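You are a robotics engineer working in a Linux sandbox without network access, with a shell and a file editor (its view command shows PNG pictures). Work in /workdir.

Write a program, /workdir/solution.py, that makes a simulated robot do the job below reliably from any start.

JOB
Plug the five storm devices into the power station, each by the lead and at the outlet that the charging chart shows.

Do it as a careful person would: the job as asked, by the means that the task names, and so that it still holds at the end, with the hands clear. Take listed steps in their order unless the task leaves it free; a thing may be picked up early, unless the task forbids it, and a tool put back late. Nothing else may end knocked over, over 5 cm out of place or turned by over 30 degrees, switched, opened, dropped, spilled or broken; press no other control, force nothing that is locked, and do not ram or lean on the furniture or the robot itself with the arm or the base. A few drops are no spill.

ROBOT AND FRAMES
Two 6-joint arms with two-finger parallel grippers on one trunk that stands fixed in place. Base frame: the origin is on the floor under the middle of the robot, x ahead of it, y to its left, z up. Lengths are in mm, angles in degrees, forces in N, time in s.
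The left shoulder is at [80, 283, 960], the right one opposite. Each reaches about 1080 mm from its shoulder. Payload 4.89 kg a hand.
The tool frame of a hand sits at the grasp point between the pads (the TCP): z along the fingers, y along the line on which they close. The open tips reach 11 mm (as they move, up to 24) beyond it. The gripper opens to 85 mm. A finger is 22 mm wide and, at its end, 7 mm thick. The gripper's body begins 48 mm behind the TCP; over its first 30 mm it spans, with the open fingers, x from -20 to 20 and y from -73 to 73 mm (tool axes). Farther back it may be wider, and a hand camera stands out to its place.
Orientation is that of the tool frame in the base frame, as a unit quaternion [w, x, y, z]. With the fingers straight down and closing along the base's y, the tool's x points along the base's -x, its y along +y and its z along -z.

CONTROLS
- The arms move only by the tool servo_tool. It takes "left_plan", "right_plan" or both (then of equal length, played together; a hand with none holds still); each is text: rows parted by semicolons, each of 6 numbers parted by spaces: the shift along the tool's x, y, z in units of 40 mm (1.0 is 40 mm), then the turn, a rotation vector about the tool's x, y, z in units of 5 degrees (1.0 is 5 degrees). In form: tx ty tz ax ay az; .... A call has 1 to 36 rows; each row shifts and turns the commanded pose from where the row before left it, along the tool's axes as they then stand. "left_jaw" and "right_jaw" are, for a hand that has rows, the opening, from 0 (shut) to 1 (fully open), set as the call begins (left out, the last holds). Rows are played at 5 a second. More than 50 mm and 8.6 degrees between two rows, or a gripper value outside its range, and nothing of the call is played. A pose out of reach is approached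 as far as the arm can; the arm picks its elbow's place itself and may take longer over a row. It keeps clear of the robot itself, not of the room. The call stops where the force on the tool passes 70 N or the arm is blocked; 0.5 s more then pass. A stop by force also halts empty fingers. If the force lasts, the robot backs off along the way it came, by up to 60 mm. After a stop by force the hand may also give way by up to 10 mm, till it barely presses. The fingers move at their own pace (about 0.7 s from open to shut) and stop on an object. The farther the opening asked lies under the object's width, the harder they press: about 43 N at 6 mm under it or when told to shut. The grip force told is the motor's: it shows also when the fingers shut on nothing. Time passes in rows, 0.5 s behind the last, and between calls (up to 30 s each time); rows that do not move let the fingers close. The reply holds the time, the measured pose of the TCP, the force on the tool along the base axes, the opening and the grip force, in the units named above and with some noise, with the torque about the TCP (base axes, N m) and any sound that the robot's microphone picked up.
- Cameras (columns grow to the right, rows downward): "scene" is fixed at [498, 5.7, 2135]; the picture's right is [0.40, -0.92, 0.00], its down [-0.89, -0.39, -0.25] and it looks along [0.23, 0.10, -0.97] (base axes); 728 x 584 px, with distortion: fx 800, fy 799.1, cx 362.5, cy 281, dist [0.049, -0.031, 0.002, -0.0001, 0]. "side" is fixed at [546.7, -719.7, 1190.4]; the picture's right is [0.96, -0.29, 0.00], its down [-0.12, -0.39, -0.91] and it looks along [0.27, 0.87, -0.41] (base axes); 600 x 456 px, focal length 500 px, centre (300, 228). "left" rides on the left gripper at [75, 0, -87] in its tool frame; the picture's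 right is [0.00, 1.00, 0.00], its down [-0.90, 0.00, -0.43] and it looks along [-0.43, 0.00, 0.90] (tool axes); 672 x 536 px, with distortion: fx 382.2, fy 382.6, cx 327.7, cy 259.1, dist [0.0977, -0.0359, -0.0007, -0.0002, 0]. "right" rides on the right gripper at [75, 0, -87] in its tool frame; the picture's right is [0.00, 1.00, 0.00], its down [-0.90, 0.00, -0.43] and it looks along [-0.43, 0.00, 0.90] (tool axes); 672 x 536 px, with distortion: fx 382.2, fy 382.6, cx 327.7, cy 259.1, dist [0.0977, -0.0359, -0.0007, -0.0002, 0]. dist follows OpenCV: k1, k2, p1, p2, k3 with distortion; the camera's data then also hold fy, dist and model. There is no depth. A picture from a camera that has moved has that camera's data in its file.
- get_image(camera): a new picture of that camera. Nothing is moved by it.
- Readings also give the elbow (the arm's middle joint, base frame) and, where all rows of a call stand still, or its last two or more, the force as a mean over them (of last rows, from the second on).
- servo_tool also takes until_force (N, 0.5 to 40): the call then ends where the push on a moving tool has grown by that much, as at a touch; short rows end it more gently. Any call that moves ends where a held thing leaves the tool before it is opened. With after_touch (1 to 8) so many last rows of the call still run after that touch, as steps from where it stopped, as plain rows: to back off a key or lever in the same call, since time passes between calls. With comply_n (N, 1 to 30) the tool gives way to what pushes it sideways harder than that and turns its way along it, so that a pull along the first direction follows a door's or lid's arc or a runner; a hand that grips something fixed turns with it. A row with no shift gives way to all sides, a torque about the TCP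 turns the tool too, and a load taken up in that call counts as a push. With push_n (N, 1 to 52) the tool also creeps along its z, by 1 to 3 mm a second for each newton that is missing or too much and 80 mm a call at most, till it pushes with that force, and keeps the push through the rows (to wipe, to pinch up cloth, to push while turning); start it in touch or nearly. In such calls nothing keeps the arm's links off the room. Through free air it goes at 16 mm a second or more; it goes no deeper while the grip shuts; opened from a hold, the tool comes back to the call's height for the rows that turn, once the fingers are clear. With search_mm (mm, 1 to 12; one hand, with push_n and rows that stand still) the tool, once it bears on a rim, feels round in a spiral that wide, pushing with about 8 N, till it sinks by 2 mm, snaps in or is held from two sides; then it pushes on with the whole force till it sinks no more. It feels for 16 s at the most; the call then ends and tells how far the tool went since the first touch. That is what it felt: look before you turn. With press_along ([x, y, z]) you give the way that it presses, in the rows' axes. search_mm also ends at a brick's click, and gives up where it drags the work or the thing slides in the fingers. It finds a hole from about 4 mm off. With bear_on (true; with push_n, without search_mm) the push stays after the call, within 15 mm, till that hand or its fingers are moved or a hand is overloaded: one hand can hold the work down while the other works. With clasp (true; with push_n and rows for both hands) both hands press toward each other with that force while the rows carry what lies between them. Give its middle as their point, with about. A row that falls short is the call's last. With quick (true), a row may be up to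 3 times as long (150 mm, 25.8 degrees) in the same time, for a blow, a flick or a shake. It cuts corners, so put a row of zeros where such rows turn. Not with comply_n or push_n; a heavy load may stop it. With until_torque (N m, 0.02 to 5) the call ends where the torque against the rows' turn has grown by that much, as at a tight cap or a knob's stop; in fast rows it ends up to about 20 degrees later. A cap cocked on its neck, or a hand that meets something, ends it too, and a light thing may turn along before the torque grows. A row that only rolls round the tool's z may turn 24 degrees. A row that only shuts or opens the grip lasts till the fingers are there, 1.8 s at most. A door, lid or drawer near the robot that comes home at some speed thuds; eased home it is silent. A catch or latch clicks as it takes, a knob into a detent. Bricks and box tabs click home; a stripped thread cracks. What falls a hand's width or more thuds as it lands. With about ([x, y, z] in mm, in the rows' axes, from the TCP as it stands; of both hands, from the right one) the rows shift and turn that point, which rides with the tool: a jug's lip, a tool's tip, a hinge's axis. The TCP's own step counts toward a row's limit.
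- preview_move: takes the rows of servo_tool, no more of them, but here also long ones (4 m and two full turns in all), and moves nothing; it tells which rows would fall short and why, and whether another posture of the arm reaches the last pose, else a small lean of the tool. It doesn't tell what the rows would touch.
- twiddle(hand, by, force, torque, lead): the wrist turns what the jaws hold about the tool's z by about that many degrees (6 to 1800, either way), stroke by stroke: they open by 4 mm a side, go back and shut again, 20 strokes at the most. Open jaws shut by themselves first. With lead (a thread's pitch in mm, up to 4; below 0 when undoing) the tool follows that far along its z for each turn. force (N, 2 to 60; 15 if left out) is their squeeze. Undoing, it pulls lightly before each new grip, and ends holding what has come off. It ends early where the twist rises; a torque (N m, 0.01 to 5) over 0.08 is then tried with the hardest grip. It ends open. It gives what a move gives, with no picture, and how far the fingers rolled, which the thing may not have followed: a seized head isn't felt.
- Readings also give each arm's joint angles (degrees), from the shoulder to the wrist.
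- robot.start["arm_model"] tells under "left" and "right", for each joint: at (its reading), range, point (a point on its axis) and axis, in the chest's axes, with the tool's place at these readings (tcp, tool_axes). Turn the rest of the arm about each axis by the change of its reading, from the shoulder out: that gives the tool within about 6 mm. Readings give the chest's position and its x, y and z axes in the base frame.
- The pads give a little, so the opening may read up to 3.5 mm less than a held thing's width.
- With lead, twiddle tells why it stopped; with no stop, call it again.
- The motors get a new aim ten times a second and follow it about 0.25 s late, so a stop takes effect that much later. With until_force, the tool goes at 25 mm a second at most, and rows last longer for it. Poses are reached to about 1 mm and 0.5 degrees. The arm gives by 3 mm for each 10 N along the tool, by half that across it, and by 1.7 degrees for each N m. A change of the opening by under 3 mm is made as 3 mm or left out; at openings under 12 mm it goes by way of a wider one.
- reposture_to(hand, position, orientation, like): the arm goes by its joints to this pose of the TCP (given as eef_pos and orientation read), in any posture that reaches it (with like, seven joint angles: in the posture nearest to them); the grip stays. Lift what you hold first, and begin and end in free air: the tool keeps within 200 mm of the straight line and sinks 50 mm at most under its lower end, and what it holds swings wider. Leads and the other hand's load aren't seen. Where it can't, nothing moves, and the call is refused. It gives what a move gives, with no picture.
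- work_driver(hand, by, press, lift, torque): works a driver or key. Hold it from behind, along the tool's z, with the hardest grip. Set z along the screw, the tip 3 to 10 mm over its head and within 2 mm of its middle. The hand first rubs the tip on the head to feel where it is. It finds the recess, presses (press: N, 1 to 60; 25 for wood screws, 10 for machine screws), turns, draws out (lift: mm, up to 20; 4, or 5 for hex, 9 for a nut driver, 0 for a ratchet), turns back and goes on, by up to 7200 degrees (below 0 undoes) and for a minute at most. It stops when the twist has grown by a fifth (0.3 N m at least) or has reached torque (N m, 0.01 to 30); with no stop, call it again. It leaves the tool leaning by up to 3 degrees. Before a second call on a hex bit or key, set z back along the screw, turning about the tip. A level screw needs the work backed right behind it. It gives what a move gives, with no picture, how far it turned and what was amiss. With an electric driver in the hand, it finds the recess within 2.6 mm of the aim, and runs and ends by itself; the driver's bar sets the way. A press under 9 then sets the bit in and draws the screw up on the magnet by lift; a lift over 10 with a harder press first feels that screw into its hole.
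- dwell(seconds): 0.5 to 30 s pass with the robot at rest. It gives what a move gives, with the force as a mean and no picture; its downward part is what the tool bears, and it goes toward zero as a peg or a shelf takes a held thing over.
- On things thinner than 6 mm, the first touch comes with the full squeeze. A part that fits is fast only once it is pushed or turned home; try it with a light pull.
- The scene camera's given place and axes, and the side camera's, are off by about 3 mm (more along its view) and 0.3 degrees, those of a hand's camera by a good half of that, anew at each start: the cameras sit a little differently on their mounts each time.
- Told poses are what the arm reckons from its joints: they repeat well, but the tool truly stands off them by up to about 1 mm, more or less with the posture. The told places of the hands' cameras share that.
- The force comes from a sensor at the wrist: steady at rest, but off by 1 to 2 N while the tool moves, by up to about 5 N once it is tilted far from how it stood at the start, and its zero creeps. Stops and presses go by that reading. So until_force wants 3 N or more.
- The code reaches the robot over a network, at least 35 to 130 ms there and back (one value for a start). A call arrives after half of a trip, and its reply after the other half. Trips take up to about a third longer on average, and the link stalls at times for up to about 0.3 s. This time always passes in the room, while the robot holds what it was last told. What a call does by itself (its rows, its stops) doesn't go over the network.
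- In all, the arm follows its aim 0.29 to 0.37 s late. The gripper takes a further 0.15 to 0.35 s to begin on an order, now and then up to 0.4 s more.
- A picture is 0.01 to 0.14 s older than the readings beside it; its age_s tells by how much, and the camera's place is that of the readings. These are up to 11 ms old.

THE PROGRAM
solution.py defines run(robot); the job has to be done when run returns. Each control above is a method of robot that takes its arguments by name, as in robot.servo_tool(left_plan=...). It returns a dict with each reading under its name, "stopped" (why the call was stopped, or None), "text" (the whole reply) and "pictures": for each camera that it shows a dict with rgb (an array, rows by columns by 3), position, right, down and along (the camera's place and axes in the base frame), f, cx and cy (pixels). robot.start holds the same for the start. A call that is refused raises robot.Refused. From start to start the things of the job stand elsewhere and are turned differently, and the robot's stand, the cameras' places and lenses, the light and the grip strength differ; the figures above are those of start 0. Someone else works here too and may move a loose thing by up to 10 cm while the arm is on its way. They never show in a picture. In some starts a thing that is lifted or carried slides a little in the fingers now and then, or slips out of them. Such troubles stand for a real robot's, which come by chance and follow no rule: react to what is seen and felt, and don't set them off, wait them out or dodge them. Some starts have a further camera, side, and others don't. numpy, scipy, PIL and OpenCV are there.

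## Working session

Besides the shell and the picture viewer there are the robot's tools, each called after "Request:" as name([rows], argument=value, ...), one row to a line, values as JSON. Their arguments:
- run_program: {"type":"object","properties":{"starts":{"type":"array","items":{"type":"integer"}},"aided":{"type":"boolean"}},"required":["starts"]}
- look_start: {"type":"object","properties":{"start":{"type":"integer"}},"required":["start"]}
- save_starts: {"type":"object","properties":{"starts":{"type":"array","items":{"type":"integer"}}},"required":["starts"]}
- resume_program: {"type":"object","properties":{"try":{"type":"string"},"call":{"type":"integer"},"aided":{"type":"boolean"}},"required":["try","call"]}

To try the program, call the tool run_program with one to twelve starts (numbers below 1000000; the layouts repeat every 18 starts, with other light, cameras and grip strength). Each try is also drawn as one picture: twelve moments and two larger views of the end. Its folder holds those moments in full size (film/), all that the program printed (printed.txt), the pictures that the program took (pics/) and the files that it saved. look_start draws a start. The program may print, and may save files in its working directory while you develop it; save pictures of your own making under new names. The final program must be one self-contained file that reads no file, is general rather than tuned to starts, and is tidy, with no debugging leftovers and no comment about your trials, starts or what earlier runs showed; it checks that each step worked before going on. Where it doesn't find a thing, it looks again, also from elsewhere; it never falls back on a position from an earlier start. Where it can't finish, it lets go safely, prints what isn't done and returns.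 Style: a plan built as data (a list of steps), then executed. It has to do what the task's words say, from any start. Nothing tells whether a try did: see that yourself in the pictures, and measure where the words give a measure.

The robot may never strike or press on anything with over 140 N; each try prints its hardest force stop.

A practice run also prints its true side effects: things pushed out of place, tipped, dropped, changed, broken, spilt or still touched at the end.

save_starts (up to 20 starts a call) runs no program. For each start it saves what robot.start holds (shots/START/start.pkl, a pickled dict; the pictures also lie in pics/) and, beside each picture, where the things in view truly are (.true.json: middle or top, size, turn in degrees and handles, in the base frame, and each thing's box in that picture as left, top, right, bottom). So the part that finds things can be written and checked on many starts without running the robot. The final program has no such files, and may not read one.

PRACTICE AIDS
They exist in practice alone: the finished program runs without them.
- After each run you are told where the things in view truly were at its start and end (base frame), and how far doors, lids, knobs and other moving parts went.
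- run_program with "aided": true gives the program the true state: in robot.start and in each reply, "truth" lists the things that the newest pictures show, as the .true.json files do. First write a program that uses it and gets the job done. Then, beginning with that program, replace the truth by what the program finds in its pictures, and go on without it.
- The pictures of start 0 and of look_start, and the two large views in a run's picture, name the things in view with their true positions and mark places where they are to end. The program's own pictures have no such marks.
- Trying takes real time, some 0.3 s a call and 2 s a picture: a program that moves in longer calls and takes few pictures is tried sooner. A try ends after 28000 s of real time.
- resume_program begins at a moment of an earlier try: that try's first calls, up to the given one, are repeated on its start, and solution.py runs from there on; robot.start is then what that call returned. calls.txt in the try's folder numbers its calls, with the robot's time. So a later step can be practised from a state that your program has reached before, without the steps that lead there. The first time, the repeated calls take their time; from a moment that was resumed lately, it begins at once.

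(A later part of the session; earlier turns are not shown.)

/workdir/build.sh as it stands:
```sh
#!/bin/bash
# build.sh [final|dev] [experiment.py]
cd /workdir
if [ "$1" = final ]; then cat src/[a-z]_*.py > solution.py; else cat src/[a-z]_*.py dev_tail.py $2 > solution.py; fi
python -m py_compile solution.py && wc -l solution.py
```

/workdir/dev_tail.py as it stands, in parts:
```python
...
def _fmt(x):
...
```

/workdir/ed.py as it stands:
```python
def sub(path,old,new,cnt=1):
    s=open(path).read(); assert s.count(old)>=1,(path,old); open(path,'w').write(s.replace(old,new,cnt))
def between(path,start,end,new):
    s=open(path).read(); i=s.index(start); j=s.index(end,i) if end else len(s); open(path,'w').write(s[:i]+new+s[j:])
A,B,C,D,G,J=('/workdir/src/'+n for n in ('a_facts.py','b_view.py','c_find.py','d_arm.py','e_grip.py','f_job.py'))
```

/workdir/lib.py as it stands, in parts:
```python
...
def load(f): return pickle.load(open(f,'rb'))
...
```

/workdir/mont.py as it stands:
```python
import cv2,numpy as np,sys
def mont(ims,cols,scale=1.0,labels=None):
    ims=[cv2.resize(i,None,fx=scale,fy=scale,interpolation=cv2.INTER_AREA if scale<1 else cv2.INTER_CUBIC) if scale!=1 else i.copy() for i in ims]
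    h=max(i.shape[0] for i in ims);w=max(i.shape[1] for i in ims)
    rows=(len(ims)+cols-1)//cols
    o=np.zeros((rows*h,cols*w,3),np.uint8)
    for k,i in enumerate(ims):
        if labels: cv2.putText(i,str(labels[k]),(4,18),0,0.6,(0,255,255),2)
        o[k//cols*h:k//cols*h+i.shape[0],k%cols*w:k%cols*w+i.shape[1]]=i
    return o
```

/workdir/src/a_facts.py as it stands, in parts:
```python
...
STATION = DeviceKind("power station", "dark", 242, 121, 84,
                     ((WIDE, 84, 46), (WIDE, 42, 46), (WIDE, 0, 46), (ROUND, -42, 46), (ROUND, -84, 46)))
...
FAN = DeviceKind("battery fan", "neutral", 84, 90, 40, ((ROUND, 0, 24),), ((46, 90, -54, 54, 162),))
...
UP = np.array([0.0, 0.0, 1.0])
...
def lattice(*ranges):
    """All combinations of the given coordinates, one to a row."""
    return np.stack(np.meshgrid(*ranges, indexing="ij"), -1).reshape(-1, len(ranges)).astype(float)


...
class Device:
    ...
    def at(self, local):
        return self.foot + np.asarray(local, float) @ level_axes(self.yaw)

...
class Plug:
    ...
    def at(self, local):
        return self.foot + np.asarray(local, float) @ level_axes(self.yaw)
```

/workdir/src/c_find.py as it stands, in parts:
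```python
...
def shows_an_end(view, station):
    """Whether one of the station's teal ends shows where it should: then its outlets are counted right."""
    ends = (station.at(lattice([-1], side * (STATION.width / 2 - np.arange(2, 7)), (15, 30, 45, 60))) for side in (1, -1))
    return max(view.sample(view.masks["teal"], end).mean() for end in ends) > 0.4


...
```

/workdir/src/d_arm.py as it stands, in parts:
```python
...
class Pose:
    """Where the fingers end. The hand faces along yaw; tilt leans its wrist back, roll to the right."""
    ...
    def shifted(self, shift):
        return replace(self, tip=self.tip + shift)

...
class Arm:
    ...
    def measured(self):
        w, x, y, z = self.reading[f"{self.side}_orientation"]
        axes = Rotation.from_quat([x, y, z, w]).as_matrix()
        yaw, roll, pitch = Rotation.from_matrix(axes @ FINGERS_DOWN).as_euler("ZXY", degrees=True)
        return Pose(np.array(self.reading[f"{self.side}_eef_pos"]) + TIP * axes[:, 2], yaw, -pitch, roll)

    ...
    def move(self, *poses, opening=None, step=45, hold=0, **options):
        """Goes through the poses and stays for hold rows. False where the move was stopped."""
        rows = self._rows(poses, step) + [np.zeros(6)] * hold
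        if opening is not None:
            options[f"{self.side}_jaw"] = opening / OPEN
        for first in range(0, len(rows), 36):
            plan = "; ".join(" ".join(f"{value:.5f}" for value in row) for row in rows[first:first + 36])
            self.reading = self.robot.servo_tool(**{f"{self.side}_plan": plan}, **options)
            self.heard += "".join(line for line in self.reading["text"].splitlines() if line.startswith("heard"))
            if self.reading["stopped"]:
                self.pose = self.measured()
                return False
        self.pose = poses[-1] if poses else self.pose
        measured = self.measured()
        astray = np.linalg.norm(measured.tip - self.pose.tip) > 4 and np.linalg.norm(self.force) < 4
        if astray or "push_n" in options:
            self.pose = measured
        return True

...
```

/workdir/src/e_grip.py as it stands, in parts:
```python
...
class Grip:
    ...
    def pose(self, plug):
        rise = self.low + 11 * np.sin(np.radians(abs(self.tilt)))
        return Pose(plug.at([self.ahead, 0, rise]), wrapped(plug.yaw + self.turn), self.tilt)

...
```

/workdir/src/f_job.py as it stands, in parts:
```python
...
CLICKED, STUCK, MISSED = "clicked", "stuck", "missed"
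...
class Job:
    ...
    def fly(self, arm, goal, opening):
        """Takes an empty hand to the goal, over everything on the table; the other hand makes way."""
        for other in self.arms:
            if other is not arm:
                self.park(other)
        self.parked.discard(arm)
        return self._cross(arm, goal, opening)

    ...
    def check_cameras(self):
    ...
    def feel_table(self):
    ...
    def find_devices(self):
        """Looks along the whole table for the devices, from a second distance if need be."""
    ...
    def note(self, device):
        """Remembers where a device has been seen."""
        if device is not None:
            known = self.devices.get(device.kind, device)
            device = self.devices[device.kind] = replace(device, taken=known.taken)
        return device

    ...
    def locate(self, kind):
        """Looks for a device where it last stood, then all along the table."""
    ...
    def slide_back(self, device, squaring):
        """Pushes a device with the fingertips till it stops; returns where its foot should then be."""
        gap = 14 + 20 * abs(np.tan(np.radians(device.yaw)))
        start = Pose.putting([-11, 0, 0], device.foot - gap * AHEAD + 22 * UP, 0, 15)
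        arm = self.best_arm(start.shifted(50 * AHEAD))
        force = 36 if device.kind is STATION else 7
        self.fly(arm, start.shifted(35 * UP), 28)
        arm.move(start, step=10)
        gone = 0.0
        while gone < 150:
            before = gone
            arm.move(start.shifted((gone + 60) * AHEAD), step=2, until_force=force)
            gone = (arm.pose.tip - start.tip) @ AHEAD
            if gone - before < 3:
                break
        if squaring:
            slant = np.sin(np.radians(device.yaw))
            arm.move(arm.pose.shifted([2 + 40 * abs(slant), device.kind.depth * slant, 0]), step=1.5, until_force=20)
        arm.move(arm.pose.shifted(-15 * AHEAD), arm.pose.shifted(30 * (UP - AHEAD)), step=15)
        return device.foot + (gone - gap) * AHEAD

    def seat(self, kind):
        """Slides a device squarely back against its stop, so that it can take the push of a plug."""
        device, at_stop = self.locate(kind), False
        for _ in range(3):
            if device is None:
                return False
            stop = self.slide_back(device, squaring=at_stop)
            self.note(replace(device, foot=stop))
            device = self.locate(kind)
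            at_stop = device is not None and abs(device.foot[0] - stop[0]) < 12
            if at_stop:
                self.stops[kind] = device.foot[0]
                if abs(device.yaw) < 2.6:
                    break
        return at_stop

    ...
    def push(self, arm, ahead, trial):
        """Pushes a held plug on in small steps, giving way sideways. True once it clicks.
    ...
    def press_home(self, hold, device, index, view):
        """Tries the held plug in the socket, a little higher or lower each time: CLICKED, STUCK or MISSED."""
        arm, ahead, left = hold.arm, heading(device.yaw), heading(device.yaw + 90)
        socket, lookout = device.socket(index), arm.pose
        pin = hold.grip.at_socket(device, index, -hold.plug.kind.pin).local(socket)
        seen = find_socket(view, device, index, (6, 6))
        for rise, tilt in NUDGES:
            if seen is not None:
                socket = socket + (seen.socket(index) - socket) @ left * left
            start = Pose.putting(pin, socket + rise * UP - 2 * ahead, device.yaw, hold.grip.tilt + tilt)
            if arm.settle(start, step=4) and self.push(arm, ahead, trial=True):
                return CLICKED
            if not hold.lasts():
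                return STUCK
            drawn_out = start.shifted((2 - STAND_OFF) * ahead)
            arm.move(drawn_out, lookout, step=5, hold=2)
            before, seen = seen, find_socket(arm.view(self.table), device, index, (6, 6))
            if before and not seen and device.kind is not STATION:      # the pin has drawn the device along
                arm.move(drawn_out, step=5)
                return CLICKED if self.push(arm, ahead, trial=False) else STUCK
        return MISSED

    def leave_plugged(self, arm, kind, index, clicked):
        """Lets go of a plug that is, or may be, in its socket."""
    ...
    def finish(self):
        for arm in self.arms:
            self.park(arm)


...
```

```bash
cd /workdir && python - <<'E'
from ed import *
sub(J,'''        """Pushes a device with the fingertips till it stops; returns where its foot should then be."""''','''        """Pushes a device with the fingertips till it stops; returns where its foot should then be, or None."""''')
sub(J,'''        self.fly(arm, start.shifted(35 * UP), 28)
        arm.move(start, step=10)
''','''        self.fly(arm, start.shifted(80 * UP), 28)
        if not arm.move(start, step=5, until_force=8):
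            return None
''')
sub(J,'''            self.note(replace(device, foot=stop))
            device = self.locate(kind)
            at_stop = device is not None and abs(device.foot[0] - stop[0]) < 12
''','''            if stop is not None:
                self.note(replace(device, foot=stop))
            device = self.locate(kind)
            at_stop = device is not None and stop is not None and abs(device.foot[0] - stop[0]) < 12
''')
sub(J,'''            if before and not seen and device.kind is not STATION:      # the pin has drawn the device along
                arm.move(drawn_out, step=5)
                return CLICKED if self.push(arm, ahead, trial=False) else STUCK
''','''            if before and not seen and device.kind is not STATION:      # the pin has drawn the device along
                arm.move(drawn_out, step=5)
                return CLICKED if self.push(arm, ahead, trial=False) else STUCK
            if not seen:
                break
''')
E
cat > ex/e6.py <<'E'
def experiment(robot):
    job=Job(robot); job.check_cameras(); job.feel_table(); job.find_devices()
    d=job.devices[FAN]
    start=Pose(d.at([22,-60,20]),0,15); arm=job.arms[0]
    job.fly(arm,start.shifted(80*UP),0); print(arm.move(start,step=5,until_force=6))
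    print(arm.move(start.shifted([0,85,0]),step=3,until_force=10),arm.pose.tip)
    arm.move(arm.pose.shifted([0,-6,0]),arm.pose.shifted([-20,-6,90]),step=10)
    print(_fmt(d),_fmt(job.locate(FAN)))
    job.finish()
E
./build.sh dev ex/e6.py
```

```text
1444 solution.py
```

Request:
run_program(starts=[44], aided=true)

```text
start 44: the program ran to its end; ended at 72 s after 31 calls; force stops 0; side effects: none; picture: runs/037_start44/film.png
truly, at the start (base frame, mm): red lead middle [735.0, 118.0, 742.0]; red wide plug middle [775.0, -120.0, 745.0], turned -171.0 degrees; red narrow plug middle [695.0, 355.0, 745.0], turned 9.0 degrees; blue lead middle [804.0, -136.0, 742.0]; blue wide plug middle [817.0, 135.0, 745.0], turned -3.0 degrees; blue narrow plug middle [793.0, -406.0, 745.0], turned 177.0 degrees; green lead middle [722.0, -8.0, 742.0]; green wide plug middle [691.0, 292.0, 745.0], turned 6.0 degrees; green narrow plug middle [754.0, -307.0, 745.0], turned -174.0 degrees; white lead middle [677.0, 69.0, 742.0]; white round plug middle [730.0, -228.0, 746.0], turned -170.0 degrees; white round plug middle [626.0, 367.0, 746.0], turned 10.0 degrees; orange lead middle [686.0, -151.0, 742.0]; orange round plug middle [661.0, 70.0, 746.0], turned 7.0 degrees; orange round plug middle [713.0, -371.0, 746.0], turned -173.0 degrees; battery fan middle [865.0, 323.0, 821.0], turned -90.0 degrees
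truly, at the end (base frame, mm): red lead middle [735.0, 118.0, 742.0]; red wide plug middle [775.0, -120.0, 745.0], turned -171.0 degrees; red narrow plug middle [695.0, 355.0, 745.0], turned 9.0 degrees; blue lead middle [804.0, -136.0, 742.0]; blue wide plug middle [817.0, 135.0, 745.0], turned -3.0 degrees; blue narrow plug middle [793.0, -406.0, 745.0], turned 177.0 degrees; green lead middle [722.0, -8.0, 742.0]; green wide plug middle [691.0, 292.0, 745.0], turned 6.0 degrees; green narrow plug middle [754.0, -307.0, 745.0], turned -174.0 degrees; white lead middle [677.0, 69.0, 742.0]; white round plug middle [730.0, -228.0, 746.0], turned -170.0 degrees; white round plug middle [626.0, 367.0, 746.0], turned 10.0 degrees; orange lead middle [686.0, -151.0, 742.0]; orange round plug middle [661.0, 70.0, 746.0], turned 7.0 degrees; orange round plug middle [713.0, -371.0, 746.0], turned -173.0 degrees; battery fan middle [886.0, 382.0, 821.0], turned -126.0 degrees
True
True [843.8 346.3 760.7]
<battery fan [822.  321.3] -0.1> <battery fan [840.3 392. ] -33.4>
connected  {} t 72.0 pics 9 wall 63
```

```bash
cd /workdir && sed -n '343,346p' runs/031_start43/calls.txt | cut -c1-250; grep -c -i "blocked\|leant" runs/031_start43/calls.txt; cat runs/031_start43/printed.txt | cut -c1-200; ./build.sh final; awk 'length>120{print FILENAME": "FNR": "length}' src/*.py; python -m pyflakes solution.py 2>&1 | head; python - <<'E'
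import ast,re,collections
s=open('/workdir/solution.py').read(); t=ast.parse(s)
names=[n.name for n in ast.walk(t) if isinstance(n,(ast.FunctionDef,ast.ClassDef))]+[x.id for n in t.body if isinstance(n,ast.Assign) for y in n.targets for x in ast.walk(y) if isinstance(x,ast.Name)]+[a.asname or a.name for n in t.body if isinstance(n,(ast.Import,ast.ImportFrom)) for a in n.names]
print([n for n in names if len(re.findall(r'\b'+n+r'\b',s))<2])
E
```

```text
343 599.0 s servo_tool
344 602.0 s servo_tool
345 604.1 s servo_tool
346 605.5 s servo_tool
0
connected 11111101111111111111 {'shift': '11111111111', 'grasp': '111111111111111111111', 'push': '1111111111', 'find_leads': '1'} t 1129.3 pics 87 wall 2220
1350 solution.py
src/c_find.py: 61: 122
python3.13: No module named pyflakes
['run']
```

```bash
cd /workdir && python - <<'E'
from lib import *
ims=[np.ascontiguousarray(load(glob.glob(f'runs/031_start{s}/p006*')[0])['pic']['rgb'][::-1,::-1,::-1]) for s in (56,69)]
cv2.imwrite('v/a.png',np.hstack(ims))
E
```

```text
(no output)
```

View /workdir/v/a.png

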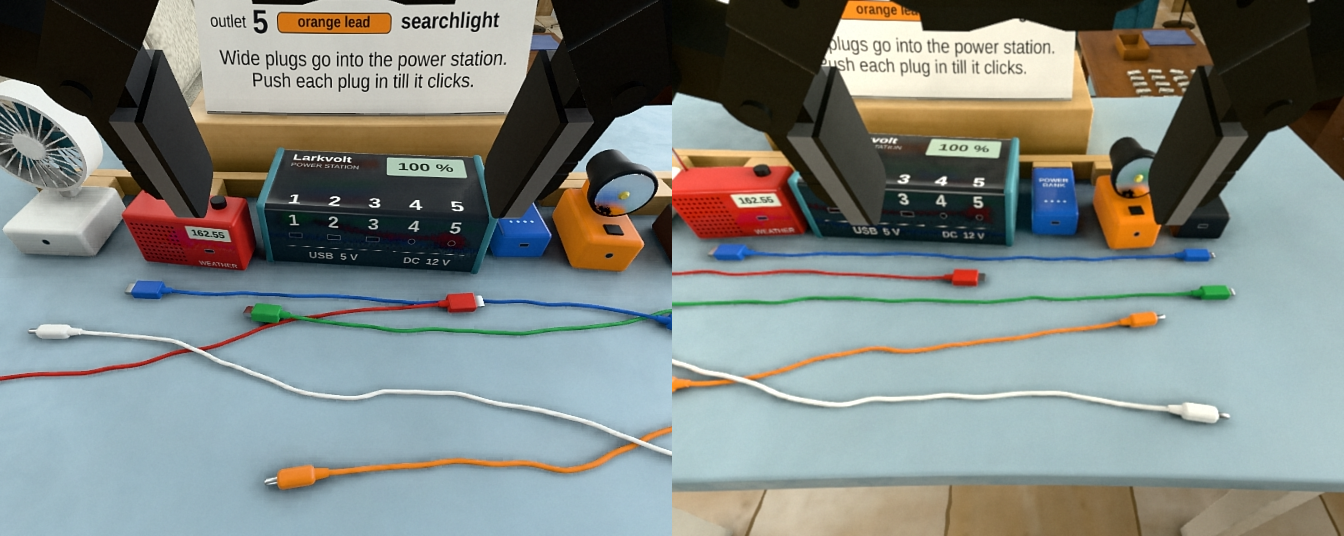

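View /workdir/start0/pics/000_scene.png

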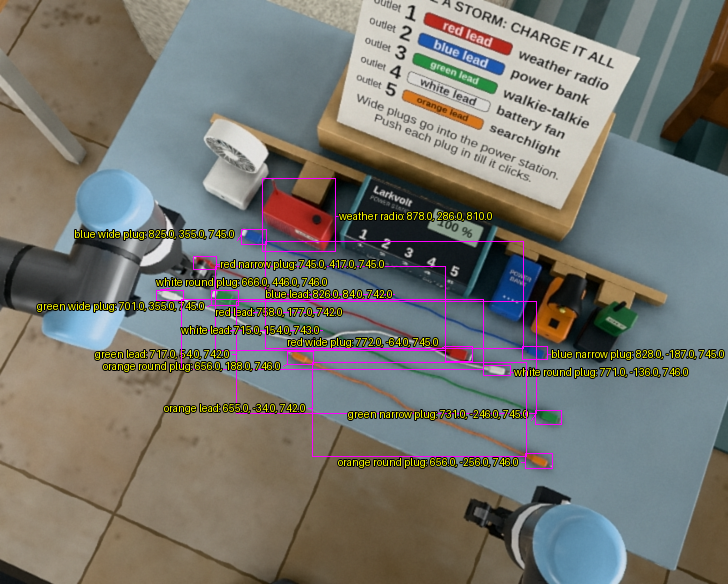

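```bash
cd /workdir && python - <<'E'
from ed import *
sub(C,'''    ends = (station.at(lattice([-1], side * (STATION.width / 2 - np.arange(2, 7)), (15, 30, 45, 60))) for side in (1, -1))
''','''    across = STATION.width / 2 - np.arange(2, 7)
    ends = (station.at(lattice([-1], side * across, (15, 30, 45, 60))) for side in (1, -1))
''')
sub(D,'''            if self.reading["stopped"]:
                self.pose = self.measured()
''','''            if why := self.reading["stopped"]:
                if "as was asked" not in why:
                    print(f"The {self.side} hand had to stop: {why}")
                self.pose = self.measured()
''')
E
python - <<'E'
from lib import *
S=set()
for x in glob.glob('runs/03[3-7]*/p*.pkl'): S.add(load(x)['read'].get('stopped'))
print(S)
E
cat > ex/e7.py <<'E'
def experiment(robot):
    job=Job(robot); print(job.feel_table(), repr(job.arms[0].reading['stopped'])); job.finish()
E
./build.sh dev ex/e7.py
```

```text
{None}
1440 solution.py
```

Request:
run_program(starts=[44], aided=true)

```text
start 44: the program ran to its end; ended at 17 s after 7 calls; force stops 0; side effects: none; picture: runs/038_start44/film.png
truly, at the start (base frame, mm): red lead middle [735.0, 118.0, 742.0]; red wide plug middle [775.0, -120.0, 745.0], turned -171.0 degrees; red narrow plug middle [695.0, 355.0, 745.0], turned 9.0 degrees; blue lead middle [804.0, -136.0, 742.0]; blue wide plug middle [817.0, 135.0, 745.0], turned -3.0 degrees; blue narrow plug middle [793.0, -406.0, 745.0], turned 177.0 degrees; green lead middle [722.0, -8.0, 742.0]; green wide plug middle [691.0, 292.0, 745.0], turned 6.0 degrees; green narrow plug middle [754.0, -307.0, 745.0], turned -174.0 degrees; white lead middle [677.0, 69.0, 742.0]; white round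 plug middle [730.0, -228.0, 746.0], turned -170.0 degrees; white round plug middle [626.0, 367.0, 746.0], turned 10.0 degrees; orange lead middle [686.0, -151.0, 742.0]; orange round plug middle [661.0, 70.0, 746.0], turned 7.0 degrees; orange round plug middle [713.0, -371.0, 746.0], turned -173.0 degrees; battery fan middle [865.0, 323.0, 821.0], turned -90.0 degrees
truly, at the end (base frame, mm): red lead middle [735.0, 118.0, 742.0]; red wide plug middle [775.0, -120.0, 745.0], turned -171.0 degrees; red narrow plug middle [695.0, 355.0, 745.0], turned 9.0 degrees; blue lead middle [804.0, -136.0, 742.0]; blue wide plug middle [817.0, 135.0, 745.0], turned -3.0 degrees; blue narrow plug middle [793.0, -406.0, 745.0], turned 177.0 degrees; green lead middle [722.0, -8.0, 742.0]; green wide plug middle [691.0, 292.0, 745.0], turned 6.0 degrees; green narrow plug middle [754.0, -307.0, 745.0], turned -174.0 degrees; white lead middle [677.0, 69.0, 742.0]; white round plug middle [730.0, -228.0, 746.0], turned -170.0 degrees; white round plug middle [626.0, 367.0, 746.0], turned 10.0 degrees; orange lead middle [686.0, -151.0, 742.0]; orange round plug middle [661.0, 70.0, 746.0], turned 7.0 degrees; orange round plug middle [713.0, -371.0, 746.0], turned -173.0 degrees; battery fan middle [865.0, 323.0, 821.0], turned -90.0 degrees
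True "stopped in row 25 (left hand): the force on the tool changed by as much as was asked; the commanded pose now lies on the row's line, as far along as the tool got"
connected  {} t 16.8 pics 1 wall 11
```

```bash
cd /workdir && ./build.sh final && cp -r src src_v3 && awk 'length>120' solution.py | wc -l; grep -n -i "truth\|open(\|pickle\|debug" solution.py; md5sum solution.py
```

```text
1353 solution.py
0
9344bf8c6ae42052e75a78d20ced00a7  solution.py
```

Request:
run_program(starts=[72,73,74,75,76,77,78,79,80,81,82,83])

```text
start 72: the program ran to its end; ended at 991 s after 535 calls; force stops 0; side effects: none; picture: runs/039_start72/film.png
truly, at the start (base frame, mm): red lead middle [758.0, 177.0, 742.0]; red wide plug middle [772.0, -64.0, 745.0], turned -176.0 degrees; red narrow plug middle [745.0, 417.0, 745.0], turned 3.0 degrees; blue lead middle [826.0, 84.0, 742.0]; blue wide plug middle [825.0, 355.0, 745.0], turned 0.0 degrees; blue narrow plug middle [828.0, -187.0, 745.0], turned -180.0 degrees; green lead middle [717.0, 54.0, 742.0]; green wide plug middle [701.0, 355.0, 745.0], turned 3.0 degrees; green narrow plug middle [731.0, -246.0, 745.0], turned -177.0 degrees; white lead middle [715.0, 154.0, 743.0]; white round plug middle [771.0, -136.0, 746.0], turned -169.0 degrees; white round plug middle [666.0, 446.0, 746.0], turned 6.0 degrees; orange lead middle [655.0, -34.0, 742.0]; orange round plug middle [656.0, 188.0, 746.0], turned 0.0 degrees; orange round plug middle [656.0, -256.0, 746.0], turned 180.0 degrees; weather radio middle [878.0, 286.0, 810.0], turned -94.0 degrees
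truly, at the end (base frame, mm): red lead middle [737.0, 220.0, 756.0]; red wide plug middle [856.0, 163.0, 786.0], turned -89.0 degrees; red narrow plug middle [855.0, 262.0, 770.0], turned -90.0 degrees; blue lead middle [727.0, -7.0, 753.0]; blue wide plug middle [856.0, 122.0, 786.0], turned -90.0 degrees; blue narrow plug middle [855.0, -113.0, 762.0], turned -90.0 degrees; green lead middle [741.0, -65.0, 752.0]; green wide plug middle [856.0, 80.0, 786.0], turned -91.0 degrees; green narrow plug middle [855.0, -278.0, 763.0], turned -90.0 degrees; white lead middle [731.0, 228.0, 754.0]; white round plug middle [857.0, 38.0, 786.0], turned -90.0 degrees; white round plug middle [857.0, 428.0, 764.0], turned -90.0 degrees; orange lead middle [746.0, -99.0, 758.0]; orange round plug middle [857.0, -4.0, 786.0], turned -90.0 degrees; orange round plug middle [857.0, -195.0, 766.0], turned -90.0 degrees

start 73: the program ran to its end; ended at 869 s after 514 calls; force stops 0; side effects: none; picture: runs/039_start73/film.png
truly, at the start (base frame, mm): red lead middle [718.0, 86.0, 743.0]; red wide plug middle [782.0, -142.0, 745.0], turned -179.0 degrees; red narrow plug middle [654.0, 313.0, 745.0], turned 4.0 degrees; blue lead middle [798.0, -31.0, 742.0]; blue wide plug middle [802.0, 241.0, 745.0], turned -1.0 degrees; blue narrow plug middle [795.0, -301.0, 745.0], turned 179.0 degrees; green lead middle [745.0, -113.0, 743.0]; green wide plug middle [766.0, 186.0, 745.0], turned -4.0 degrees; green narrow plug middle [721.0, -412.0, 745.0], turned 176.0 degrees; white lead middle [706.0, 83.0, 742.0]; white round plug middle [712.0, -217.0, 746.0], turned -179.0 degrees; white round plug middle [698.0, 380.0, 746.0], turned 10.0 degrees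; orange lead middle [652.0, -213.0, 742.0]; orange round plug middle [678.0, 7.0, 746.0], turned -7.0 degrees; orange round plug middle [628.0, -433.0, 746.0], turned 173.0 degrees
truly, at the end (base frame, mm): red lead middle [743.0, 115.0, 754.0]; red wide plug middle [856.0, 66.0, 786.0], turned -90.0 degrees; red narrow plug middle [855.0, 170.0, 770.0], turned -90.0 degrees; blue lead middle [730.0, -84.0, 751.0]; blue wide plug middle [856.0, 23.0, 786.0], turned -90.0 degrees; blue narrow plug middle [855.0, -208.0, 762.0], turned -89.0 degrees; green lead middle [727.0, -171.0, 752.0]; green wide plug middle [856.0, -18.0, 786.0], turned -90.0 degrees; green narrow plug middle [855.0, -361.0, 763.0], turned -91.0 degrees; white lead middle [736.0, 136.0, 753.0]; white round plug middle [857.0, -60.0, 786.0], turned -90.0 degrees; white round plug middle [857.0, 347.0, 764.0], turned -89.0 degrees; orange lead middle [746.0, -184.0, 757.0]; orange round plug middle [857.0, -102.0, 786.0], turned -90.0 degrees; orange round plug middle [857.0, -281.0, 766.0], turned -90.0 degrees

start 74: the program ran to its end; ended at 1011 s after 545 calls; force stops 0; side effects: none; picture: runs/039_start74/film.png
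truly, at the start (base frame, mm): red lead middle [752.0, 116.0, 742.0]; red wide plug middle [795.0, -119.0, 747.0], turned -175.0 degrees; red narrow plug middle [704.0, 351.0, 745.0], turned 10.0 degrees; blue lead middle [803.0, -60.0, 742.0]; blue wide plug middle [813.0, 212.0, 745.0], turned -2.0 degrees; blue narrow plug middle [772.0, -326.0, 746.0], turned 159.0 degrees; green lead middle [780.0, -218.0, 742.0]; green wide plug middle [780.0, 81.0, 748.0], turned -7.0 degrees; green narrow plug middle [815.0, -515.0, 745.0], turned -175.0 degrees; white lead middle [703.0, -13.0, 743.0]; white round plug middle [637.0, -305.0, 746.0], turned 166.0 degrees; white round plug middle [759.0, 279.0, 746.0], turned -1.0 degrees; orange lead middle [656.0, -182.0, 742.0]; orange round plug middle [628.0, 37.0, 746.0], turned 8.0 degrees; orange round plug middle [690.0, -399.0, 746.0], turned -179.0 degrees; searchlight middle [898.0, -289.0, 794.0], turned -97.0 degrees
truly, at the end (base frame, mm): red lead middle [746.0, 133.0, 753.0]; red wide plug middle [856.0, 53.0, 786.0], turned -90.0 degrees; red narrow plug middle [856.0, 147.0, 770.0], turned -90.0 degrees; blue lead middle [777.0, -65.0, 751.0]; blue wide plug middle [856.0, 11.0, 786.0], turned -91.0 degrees; blue narrow plug middle [855.0, -202.0, 762.0], turned 90.0 degrees; green lead middle [729.0, -223.0, 751.0]; green wide plug middle [856.0, -31.0, 786.0], turned -90.0 degrees; green narrow plug middle [855.0, -399.0, 763.0], turned -91.0 degrees; white lead middle [736.0, 126.0, 752.0]; white round plug middle [857.0, -73.0, 786.0], turned -90.0 degrees; white round plug middle [857.0, 331.0, 764.0], turned -90.0 degrees; orange lead middle [744.0, -201.0, 759.0]; orange round plug middle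 [857.0, -115.0, 786.0], turned -90.0 degrees; orange round plug middle [856.0, -286.0, 766.0], turned -91.0 degrees

start 75: the program ran to its end; ended at 904 s after 511 calls; force stops 0; side effects: none; picture: runs/039_start75/film.png
truly, at the start (base frame, mm): red lead middle [792.0, 118.0, 742.0]; red wide plug middle [772.0, -122.0, 745.0], turned 178.0 degrees; red narrow plug middle [807.0, 358.0, 745.0], turned -1.0 degrees; blue lead middle [809.0, 0.0, 742.0]; blue wide plug middle [833.0, 270.0, 745.0], turned -10.0 degrees; blue narrow plug middle [801.0, -270.0, 745.0], turned 180.0 degrees; green lead middle [717.0, -41.0, 743.0]; green wide plug middle [652.0, 253.0, 745.0], turned 12.0 degrees; green narrow plug middle [782.0, -334.0, 745.0], turned -168.0 degrees; white lead middle [727.0, -21.0, 742.0]; white round plug middle [723.0, -311.0, 746.0], turned -158.0 degrees; white round plug middle [725.0, 276.0, 746.0], turned -2.0 degrees; orange lead middle [650.0, -207.0, 742.0]; orange round plug middle [635.0, 15.0, 746.0], turned 4.0 degrees; orange round plug middle [666.0, -428.0, 746.0], turned -176.0 degrees; weather radio middle [895.0, 195.0, 810.0], turned -90.0 degrees
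truly, at the end (base frame, mm): red lead middle [732.0, 125.0, 756.0]; red wide plug middle [856.0, 64.0, 786.0], turned -90.0 degrees; red narrow plug middle [855.0, 170.0, 770.0], turned -90.0 degrees; blue lead middle [744.0, -34.0, 754.0]; blue wide plug middle [856.0, 22.0, 786.0], turned -91.0 degrees; blue narrow plug middle [855.0, -191.0, 762.0], turned -90.0 degrees; green lead middle [749.0, -159.0, 752.0]; green wide plug middle [856.0, -19.0, 786.0], turned -91.0 degrees; green narrow plug middle [855.0, -380.0, 763.0], turned -91.0 degrees; white lead middle [753.0, 104.0, 753.0]; white round plug middle [857.0, -62.0, 786.0], turned -90.0 degrees; white round plug middle [857.0, 336.0, 764.0], turned -90.0 degrees; orange lead middle [747.0, -198.0, 757.0]; orange round plug middle [857.0, -104.0, 786.0], turned -90.0 degrees; orange round plug middle [856.0, -300.0, 766.0], turned -91.0 degrees

start 76: the program ran to its end; ended at 973 s after 575 calls; force stops 0; side effects: none; picture: runs/039_start76/film.png
truly, at the start (base frame, mm): red lead middle [772.0, 181.0, 742.0]; red wide plug middle [793.0, -59.0, 745.0], turned -175.0 degrees; red narrow plug middle [751.0, 420.0, 745.0], turned 5.0 degrees; blue lead middle [813.0, -57.0, 742.0]; blue wide plug middle [814.0, 214.0, 745.0], turned 0.0 degrees; blue narrow plug middle [813.0, -327.0, 745.0], turned 180.0 degrees; green lead middle [768.0, -9.0, 742.0]; green wide plug middle [749.0, 291.0, 747.0], turned 5.0 degrees; green narrow plug middle [778.0, -309.0, 745.0], turned -178.0 degrees; white lead middle [663.0, -46.0, 742.0]; white round plug middle [616.0, -341.0, 746.0], turned 175.0 degrees; white round plug middle [694.0, 251.0, 746.0], turned -7.0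 degrees; orange lead middle [665.0, -199.0, 743.0]; orange round plug middle [631.0, 19.0, 746.0], turned 8.0 degrees; orange round plug middle [696.0, -419.0, 746.0], turned -171.0 degrees; searchlight middle [900.0, -292.0, 794.0], turned -92.0 degrees
truly, at the end (base frame, mm): red lead middle [733.0, 129.0, 754.0]; red wide plug middle [856.0, 64.0, 786.0], turned -90.0 degrees; red narrow plug middle [855.0, 178.0, 770.0], turned -90.0 degrees; blue lead middle [731.0, -100.0, 752.0]; blue wide plug middle [856.0, 22.0, 786.0], turned -90.0 degrees; blue narrow plug middle [855.0, -210.0, 762.0], turned -89.0 degrees; green lead middle [738.0, -171.0, 752.0]; green wide plug middle [856.0, -20.0, 786.0], turned -90.0 degrees; green narrow plug middle [855.0, -385.0, 763.0], turned -90.0 degrees; white lead middle [755.0, 105.0, 758.0]; white round plug middle [857.0, -62.0, 786.0], turned -89.0 degrees; white round plug middle [857.0, 338.0, 764.0], turned -90.0 degrees; orange lead middle [754.0, -171.0, 757.0]; orange round plug middle [856.0, -103.0, 786.0], turned -92.0 degrees; orange round plug middle [857.0, -291.0, 766.0], turned -90.0 degrees

start 77: the program ran to its end; ended at 981 s after 542 calls; force stops 0; side effects: none; picture: runs/039_start77/film.png
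truly, at the start (base frame, mm): red lead middle [789.0, 124.0, 742.0]; red wide plug middle [779.0, -118.0, 745.0], turned 178.0 degrees; red narrow plug middle [799.0, 364.0, 745.0], turned -2.0 degrees; blue lead middle [822.0, -136.0, 742.0]; blue wide plug middle [828.0, 135.0, 745.0], turned -1.0 degrees; blue narrow plug middle [816.0, -406.0, 745.0], turned 179.0 degrees; green lead middle [731.0, -126.0, 742.0]; green wide plug middle [706.0, 171.0, 745.0], turned 7.0 degrees; green narrow plug middle [769.0, -422.0, 745.0], turned -174.0 degrees; white lead middle [748.0, -48.0, 743.0]; white round plug middle [724.0, -348.0, 746.0], turned 175.0 degrees; white round plug middle [770.0, 253.0, 746.0], turned -4.0 degrees; orange lead middle [662.0, -228.0, 742.0]; orange round plug middle [638.0, -7.0, 746.0], turned 6.0 degrees; orange round plug middle [687.0, -448.0, 746.0], turned -174.0 degrees; battery fan middle [879.0, 344.0, 821.0], turned -75.0 degrees
truly, at the end (base frame, mm): red lead middle [745.0, 115.0, 755.0]; red wide plug middle [856.0, 55.0, 786.0], turned -89.0 degrees; red narrow plug middle [855.0, 170.0, 769.0], turned -91.0 degrees; blue lead middle [731.0, -115.0, 751.0]; blue wide plug middle [856.0, 13.0, 786.0], turned -90.0 degrees; blue narrow plug middle [855.0, -205.0, 762.0], turned -89.0 degrees; green lead middle [724.0, -204.0, 753.0]; green wide plug middle [856.0, -29.0, 786.0], turned -90.0 degrees; green narrow plug middle [855.0, -388.0, 763.0], turned -90.0 degrees; white lead middle [740.0, 134.0, 752.0]; white round plug middle [857.0, -71.0, 786.0], turned -90.0 degrees; white round plug middle [857.0, 349.0, 763.0], turned -90.0 degrees; orange lead middle [745.0, -201.0, 758.0]; orange round plug middle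 [857.0, -113.0, 786.0], turned -90.0 degrees; orange round plug middle [857.0, -291.0, 766.0], turned -90.0 degrees

start 78: the program ran to its end; ended at 944 s after 542 calls; force stops 0; side effects: none; picture: runs/039_start78/film.png
truly, at the start (base frame, mm): red lead middle [783.0, 202.0, 743.0]; red wide plug middle [809.0, -36.0, 748.0], turned -169.0 degrees; red narrow plug middle [792.0, 440.0, 745.0], turned -1.0 degrees; blue lead middle [816.0, -56.0, 742.0]; blue wide plug middle [823.0, 215.0, 745.0], turned -1.0 degrees; blue narrow plug middle [810.0, -326.0, 745.0], turned 179.0 degrees; green lead middle [780.0, 45.0, 742.0]; green wide plug middle [807.0, 344.0, 745.0], turned -2.0 degrees; green narrow plug middle [763.0, -253.0, 745.0], turned 175.0 degrees; white lead middle [701.0, 126.0, 742.0]; white round plug middle [734.0, -174.0, 746.0], turned -174.0 degrees; white round plug middle [670.0, 426.0, 746.0], turned 6.0 degrees; orange lead middle [621.0, -61.0, 742.0]; orange round plug middle [637.0, 161.0, 746.0], turned -4.0 degrees; orange round plug middle [607.0, -282.0, 746.0], turned 176.0 degrees; battery fan middle [910.0, 445.0, 821.0], turned -81.0 degrees
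truly, at the end (base frame, mm): red lead middle [742.0, 202.0, 756.0]; red wide plug middle [856.0, 169.0, 786.0], turned -90.0 degrees; red narrow plug middle [855.0, 270.0, 770.0], turned -91.0 degrees; blue lead middle [727.0, -10.0, 752.0]; blue wide plug middle [856.0, 128.0, 786.0], turned -90.0 degrees; blue narrow plug middle [855.0, -106.0, 762.0], turned -90.0 degrees; green lead middle [753.0, -47.0, 752.0]; green wide plug middle [856.0, 86.0, 786.0], turned -91.0 degrees; green narrow plug middle [855.0, -271.0, 763.0], turned -90.0 degrees; white lead middle [737.0, 237.0, 753.0]; white round plug middle [857.0, 44.0, 786.0], turned -90.0 degrees; white round plug middle [857.0, 449.0, 764.0], turned -91.0 degrees; orange lead middle [746.0, -90.0, 758.0]; orange round plug middle [857.0, 2.0, 786.0], turned -90.0 degrees; orange round plug middle [857.0, -190.0, 766.0], turned -90.0 degrees

start 79: the program ran to its end; ended at 896 s after 518 calls; force stops 0; side effects: none; picture: runs/039_start79/film.png
truly, at the start (base frame, mm): red lead middle [784.0, 82.0, 742.0]; red wide plug middle [776.0, -160.0, 745.0], turned 178.0 degrees; red narrow plug middle [791.0, 322.0, 745.0], turned -2.0 degrees; blue lead middle [804.0, -123.0, 742.0]; blue wide plug middle [812.0, 148.0, 745.0], turned -2.0 degrees; blue narrow plug middle [795.0, -393.0, 745.0], turned 178.0 degrees; green lead middle [749.0, -177.0, 742.0]; green wide plug middle [701.0, 119.0, 745.0], turned 9.0 degrees; green narrow plug middle [794.0, -472.0, 745.0], turned -170.0 degrees; white lead middle [666.0, 3.0, 742.0]; white round plug middle [642.0, -298.0, 746.0], turned 175.0 degrees; white round plug middle [692.0, 303.0, 746.0], turned -5.0 degrees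; orange lead middle [728.0, -158.0, 743.0]; orange round plug middle [775.0, 56.0, 746.0], turned -7.0 degrees; orange round plug middle [707.0, -376.0, 746.0], turned 178.0 degrees; walkie-talkie middle [894.0, -374.0, 823.0], turned -89.0 degrees
truly, at the end (base frame, mm): red lead middle [742.0, 99.0, 755.0]; red wide plug middle [856.0, 64.0, 786.0], turned -89.0 degrees; red narrow plug middle [855.0, 170.0, 770.0], turned -90.0 degrees; blue lead middle [735.0, -128.0, 751.0]; blue wide plug middle [856.0, 23.0, 786.0], turned -91.0 degrees; blue narrow plug middle [855.0, -203.0, 762.0], turned -89.0 degrees; green lead middle [731.0, -203.0, 752.0]; green wide plug middle [856.0, -19.0, 786.0], turned -90.0 degrees; green narrow plug middle [855.0, -373.0, 763.0], turned -90.0 degrees; white lead middle [757.0, 100.0, 758.0]; white round plug middle [857.0, -62.0, 786.0], turned -89.0 degrees; white round plug middle [857.0, 333.0, 764.0], turned -89.0 degrees; orange lead middle [752.0, -172.0, 757.0]; orange round plug middle [857.0, -103.0, 786.0], turned -91.0 degrees; orange round plug middle [857.0, -288.0, 766.0], turned -90.0 degrees

start 80: the program ran to its end; ended at 1008 s after 565 calls; force stops 0; side effects: none; picture: runs/039_start80/film.png
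truly, at the start (base frame, mm): red lead middle [735.0, 118.0, 742.0]; red wide plug middle [775.0, -121.0, 745.0], turned -171.0 degrees; red narrow plug middle [696.0, 355.0, 745.0], turned 9.0 degrees; blue lead middle [804.0, -136.0, 742.0]; blue wide plug middle [817.0, 135.0, 745.0], turned -3.0 degrees; blue narrow plug middle [792.0, -406.0, 745.0], turned 177.0 degrees; green lead middle [722.0, -8.0, 742.0]; green wide plug middle [691.0, 292.0, 745.0], turned 6.0 degrees; green narrow plug middle [754.0, -307.0, 745.0], turned -174.0 degrees; white lead middle [677.0, 69.0, 742.0]; white round plug middle [729.0, -228.0, 746.0], turned -170.0 degrees; white round plug middle [626.0, 367.0, 746.0], turned 10.0 degrees; orange lead middle [686.0, -151.0, 742.0]; orange round plug middle [661.0, 70.0, 746.0], turned 7.0 degrees; orange round plug middle [713.0, -371.0, 746.0], turned -173.0 degrees; battery fan middle [865.0, 323.0, 821.0], turned -90.0 degrees
truly, at the end (base frame, mm): red lead middle [736.0, 120.0, 756.0]; red wide plug middle [856.0, 64.0, 786.0], turned -90.0 degrees; red narrow plug middle [855.0, 170.0, 770.0], turned -91.0 degrees; blue lead middle [731.0, -115.0, 751.0]; blue wide plug middle [856.0, 22.0, 786.0], turned -90.0 degrees; blue narrow plug middle [855.0, -203.0, 762.0], turned -89.0 degrees; green lead middle [729.0, -178.0, 752.0]; green wide plug middle [856.0, -20.0, 786.0], turned -90.0 degrees; green narrow plug middle [855.0, -379.0, 763.0], turned -91.0 degrees; white lead middle [730.0, 126.0, 754.0]; white round plug middle [857.0, -62.0, 786.0], turned -90.0 degrees; white round plug middle [857.0, 323.0, 764.0], turned -90.0 degrees; orange lead middle [745.0, -198.0, 759.0]; orange round plug middle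 [857.0, -104.0, 786.0], turned -90.0 degrees; orange round plug middle [856.0, -290.0, 767.0], turned -91.0 degrees

start 81: the program ran to its end; ended at 1067 s after 602 calls; force stops 0; side effects: none; picture: runs/039_start81/film.png
truly, at the start (base frame, mm): red lead middle [815.0, 150.0, 742.0]; red wide plug middle [769.0, -80.0, 746.0], turned 151.0 degrees; red narrow plug middle [834.0, 388.0, 745.0], turned -7.0 degrees; blue lead middle [770.0, -54.0, 743.0]; blue wide plug middle [834.0, 209.0, 746.0], turned -12.0 degrees; blue narrow plug middle [723.0, -318.0, 745.0], turned 168.0 degrees; green lead middle [802.0, -194.0, 742.0]; green wide plug middle [771.0, 105.0, 745.0], turned 0.0 degrees; green narrow plug middle [836.0, -493.0, 745.0], turned -174.0 degrees; white lead middle [706.0, 126.0, 742.0]; white round plug middle [718.0, -176.0, 746.0], turned -178.0 degrees; white round plug middle [695.0, 428.0, 746.0], turned 2.0 degrees; orange lead middle [646.0, -134.0, 742.0]; orange round plug middle [613.0, 85.0, 746.0], turned 9.0 degrees; orange round plug middle [680.0, -353.0, 746.0], turned -171.0 degrees; searchlight middle [899.0, -286.0, 794.0], turned -80.0 degrees
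truly, at the end (base frame, mm): red lead middle [744.0, 121.0, 757.0]; red wide plug middle [856.0, 51.0, 786.0], turned -88.0 degrees; red narrow plug middle [856.0, 153.0, 770.0], turned -91.0 degrees; blue lead middle [733.0, -80.0, 754.0]; blue wide plug middle [856.0, 10.0, 786.0], turned -91.0 degrees; blue narrow plug middle [855.0, -202.0, 762.0], turned -90.0 degrees; green lead middle [726.0, -212.0, 751.0]; green wide plug middle [856.0, -32.0, 786.0], turned -90.0 degrees; green narrow plug middle [855.0, -393.0, 763.0], turned -90.0 degrees; white lead middle [736.0, 129.0, 753.0]; white round plug middle [856.0, -74.0, 786.0], turned -91.0 degrees; white round plug middle [857.0, 335.0, 764.0], turned -90.0 degrees; orange lead middle [744.0, -201.0, 757.0]; orange round plug middle [857.0, -116.0, 786.0], turned -90.0 degrees; orange round plug middle [857.0, -284.0, 766.0], turned -90.0 degrees

start 82: the program ran to its end; ended at 886 s after 517 calls; force stops 0; side effects: none; picture: runs/039_start82/film.png
truly, at the start (base frame, mm): red lead middle [788.0, 80.0, 742.0]; red wide plug middle [767.0, -160.0, 745.0], turned 171.0 degrees; red narrow plug middle [792.0, 320.0, 745.0], turned 0.0 degrees; blue lead middle [800.0, -104.0, 742.0]; blue wide plug middle [809.0, 168.0, 745.0], turned -2.0 degrees; blue narrow plug middle [781.0, -373.0, 746.0], turned 169.0 degrees; green lead middle [749.0, -72.0, 743.0]; green wide plug middle [745.0, 227.0, 745.0], turned -3.0 degrees; green narrow plug middle [735.0, -370.0, 745.0], turned -180.0 degrees; white lead middle [653.0, -19.0, 742.0]; white round plug middle [618.0, -319.0, 746.0], turned 173.0 degrees; white round plug middle [689.0, 281.0, 746.0], turned -7.0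 degrees; orange lead middle [758.0, -237.0, 742.0]; orange round plug middle [692.0, -26.0, 746.0], turned 10.0 degrees; orange round plug middle [820.0, -449.0, 746.0], turned -167.0 degrees; weather radio middle [881.0, 192.0, 810.0], turned -87.0 degrees
truly, at the end (base frame, mm): red lead middle [734.0, 122.0, 754.0]; red wide plug middle [856.0, 68.0, 786.0], turned -90.0 degrees; red narrow plug middle [855.0, 167.0, 770.0], turned -91.0 degrees; blue lead middle [730.0, -104.0, 752.0]; blue wide plug middle [856.0, 27.0, 786.0], turned -90.0 degrees; blue narrow plug middle [855.0, -202.0, 762.0], turned -90.0 degrees; green lead middle [732.0, -173.0, 750.0]; green wide plug middle [856.0, -16.0, 786.0], turned -89.0 degrees; green narrow plug middle [855.0, -376.0, 762.0], turned -90.0 degrees; white lead middle [758.0, 97.0, 758.0]; white round plug middle [857.0, -58.0, 786.0], turned -89.0 degrees; white round plug middle [857.0, 330.0, 764.0], turned -90.0 degrees; orange lead middle [750.0, -178.0, 757.0]; orange round plug middle [857.0, -99.0, 786.0], turned -91.0 degrees; orange round plug middle [857.0, -287.0, 766.0], turned -90.0 degrees

start 83: the program ran to its end; ended at 1016 s after 564 calls; force stops 0; side effects: none; picture: runs/039_start83/film.png
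truly, at the start (base frame, mm): red lead middle [781.0, 174.0, 743.0]; red wide plug middle [774.0, -67.0, 747.0], turned 177.0 degrees; red narrow plug middle [783.0, 415.0, 745.0], turned 0.0 degrees; blue lead middle [748.0, -26.0, 742.0]; blue wide plug middle [696.0, 240.0, 746.0], turned 14.0 degrees; blue narrow plug middle [798.0, -292.0, 745.0], turned -169.0 degrees; green lead middle [809.0, -235.0, 742.0]; green wide plug middle [764.0, 63.0, 745.0], turned 9.0 degrees; green narrow plug middle [856.0, -531.0, 745.0], turned -171.0 degrees; white lead middle [693.0, 62.0, 743.0]; white round plug middle [665.0, -238.0, 746.0], turned 176.0 degrees; white round plug middle [720.0, 363.0, 746.0], turned -5.0 degrees; orange lead middle [681.0, -189.0, 742.0]; orange round plug middle [647.0, 30.0, 746.0], turned 9.0 degrees; orange round plug middle [717.0, -408.0, 746.0], turned -171.0 degrees; walkie-talkie middle [904.0, -369.0, 823.0], turned -92.0 degrees
truly, at the end (base frame, mm): red lead middle [737.0, 132.0, 755.0]; red wide plug middle [856.0, 75.0, 786.0], turned -89.0 degrees; red narrow plug middle [855.0, 175.0, 770.0], turned -91.0 degrees; blue lead middle [734.0, -52.0, 752.0]; blue wide plug middle [856.0, 34.0, 786.0], turned -91.0 degrees; blue narrow plug middle [855.0, -200.0, 762.0], turned -91.0 degrees; green lead middle [743.0, -218.0, 751.0]; green wide plug middle [856.0, -8.0, 786.0], turned -90.0 degrees; green narrow plug middle [855.0, -368.0, 763.0], turned -89.0 degrees; white lead middle [729.0, 137.0, 754.0]; white round plug middle [857.0, -50.0, 786.0], turned -90.0 degrees; white round plug middle [857.0, 332.0, 764.0], turned -90.0 degrees; orange lead middle [747.0, -194.0, 757.0]; orange round plug middle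 [857.0, -92.0, 786.0], turned -90.0 degrees; orange round plug middle [856.0, -290.0, 766.0], turned -90.0 degrees
```

```bash
cd /workdir && wc -c runs/039_*/printed.txt | head -13; ls runs/039_start83 runs/039_start83/film
```

```text
0 runs/039_start72/printed.txt
0 runs/039_start73/printed.txt
0 runs/039_start74/printed.txt
0 runs/039_start75/printed.txt
0 runs/039_start76/printed.txt
0 runs/039_start77/printed.txt
0 runs/039_start78/printed.txt
0 runs/039_start79/printed.txt
0 runs/039_start80/printed.txt
0 runs/039_start81/printed.txt
0 runs/039_start82/printed.txt
0 runs/039_start83/printed.txt
0 total
runs/039_start83:
calls.txt
film
film.png
pics
printed.txt
solution.py

runs/039_start83/film:
00_0s.png
01_38s.png
02_80s.png
03_120s.png
04_170s.png
05_239s.png
06_333s.png
07_468s.png
08_643s.png
09_753s.png
10_880s.png
11_1016s.png
```

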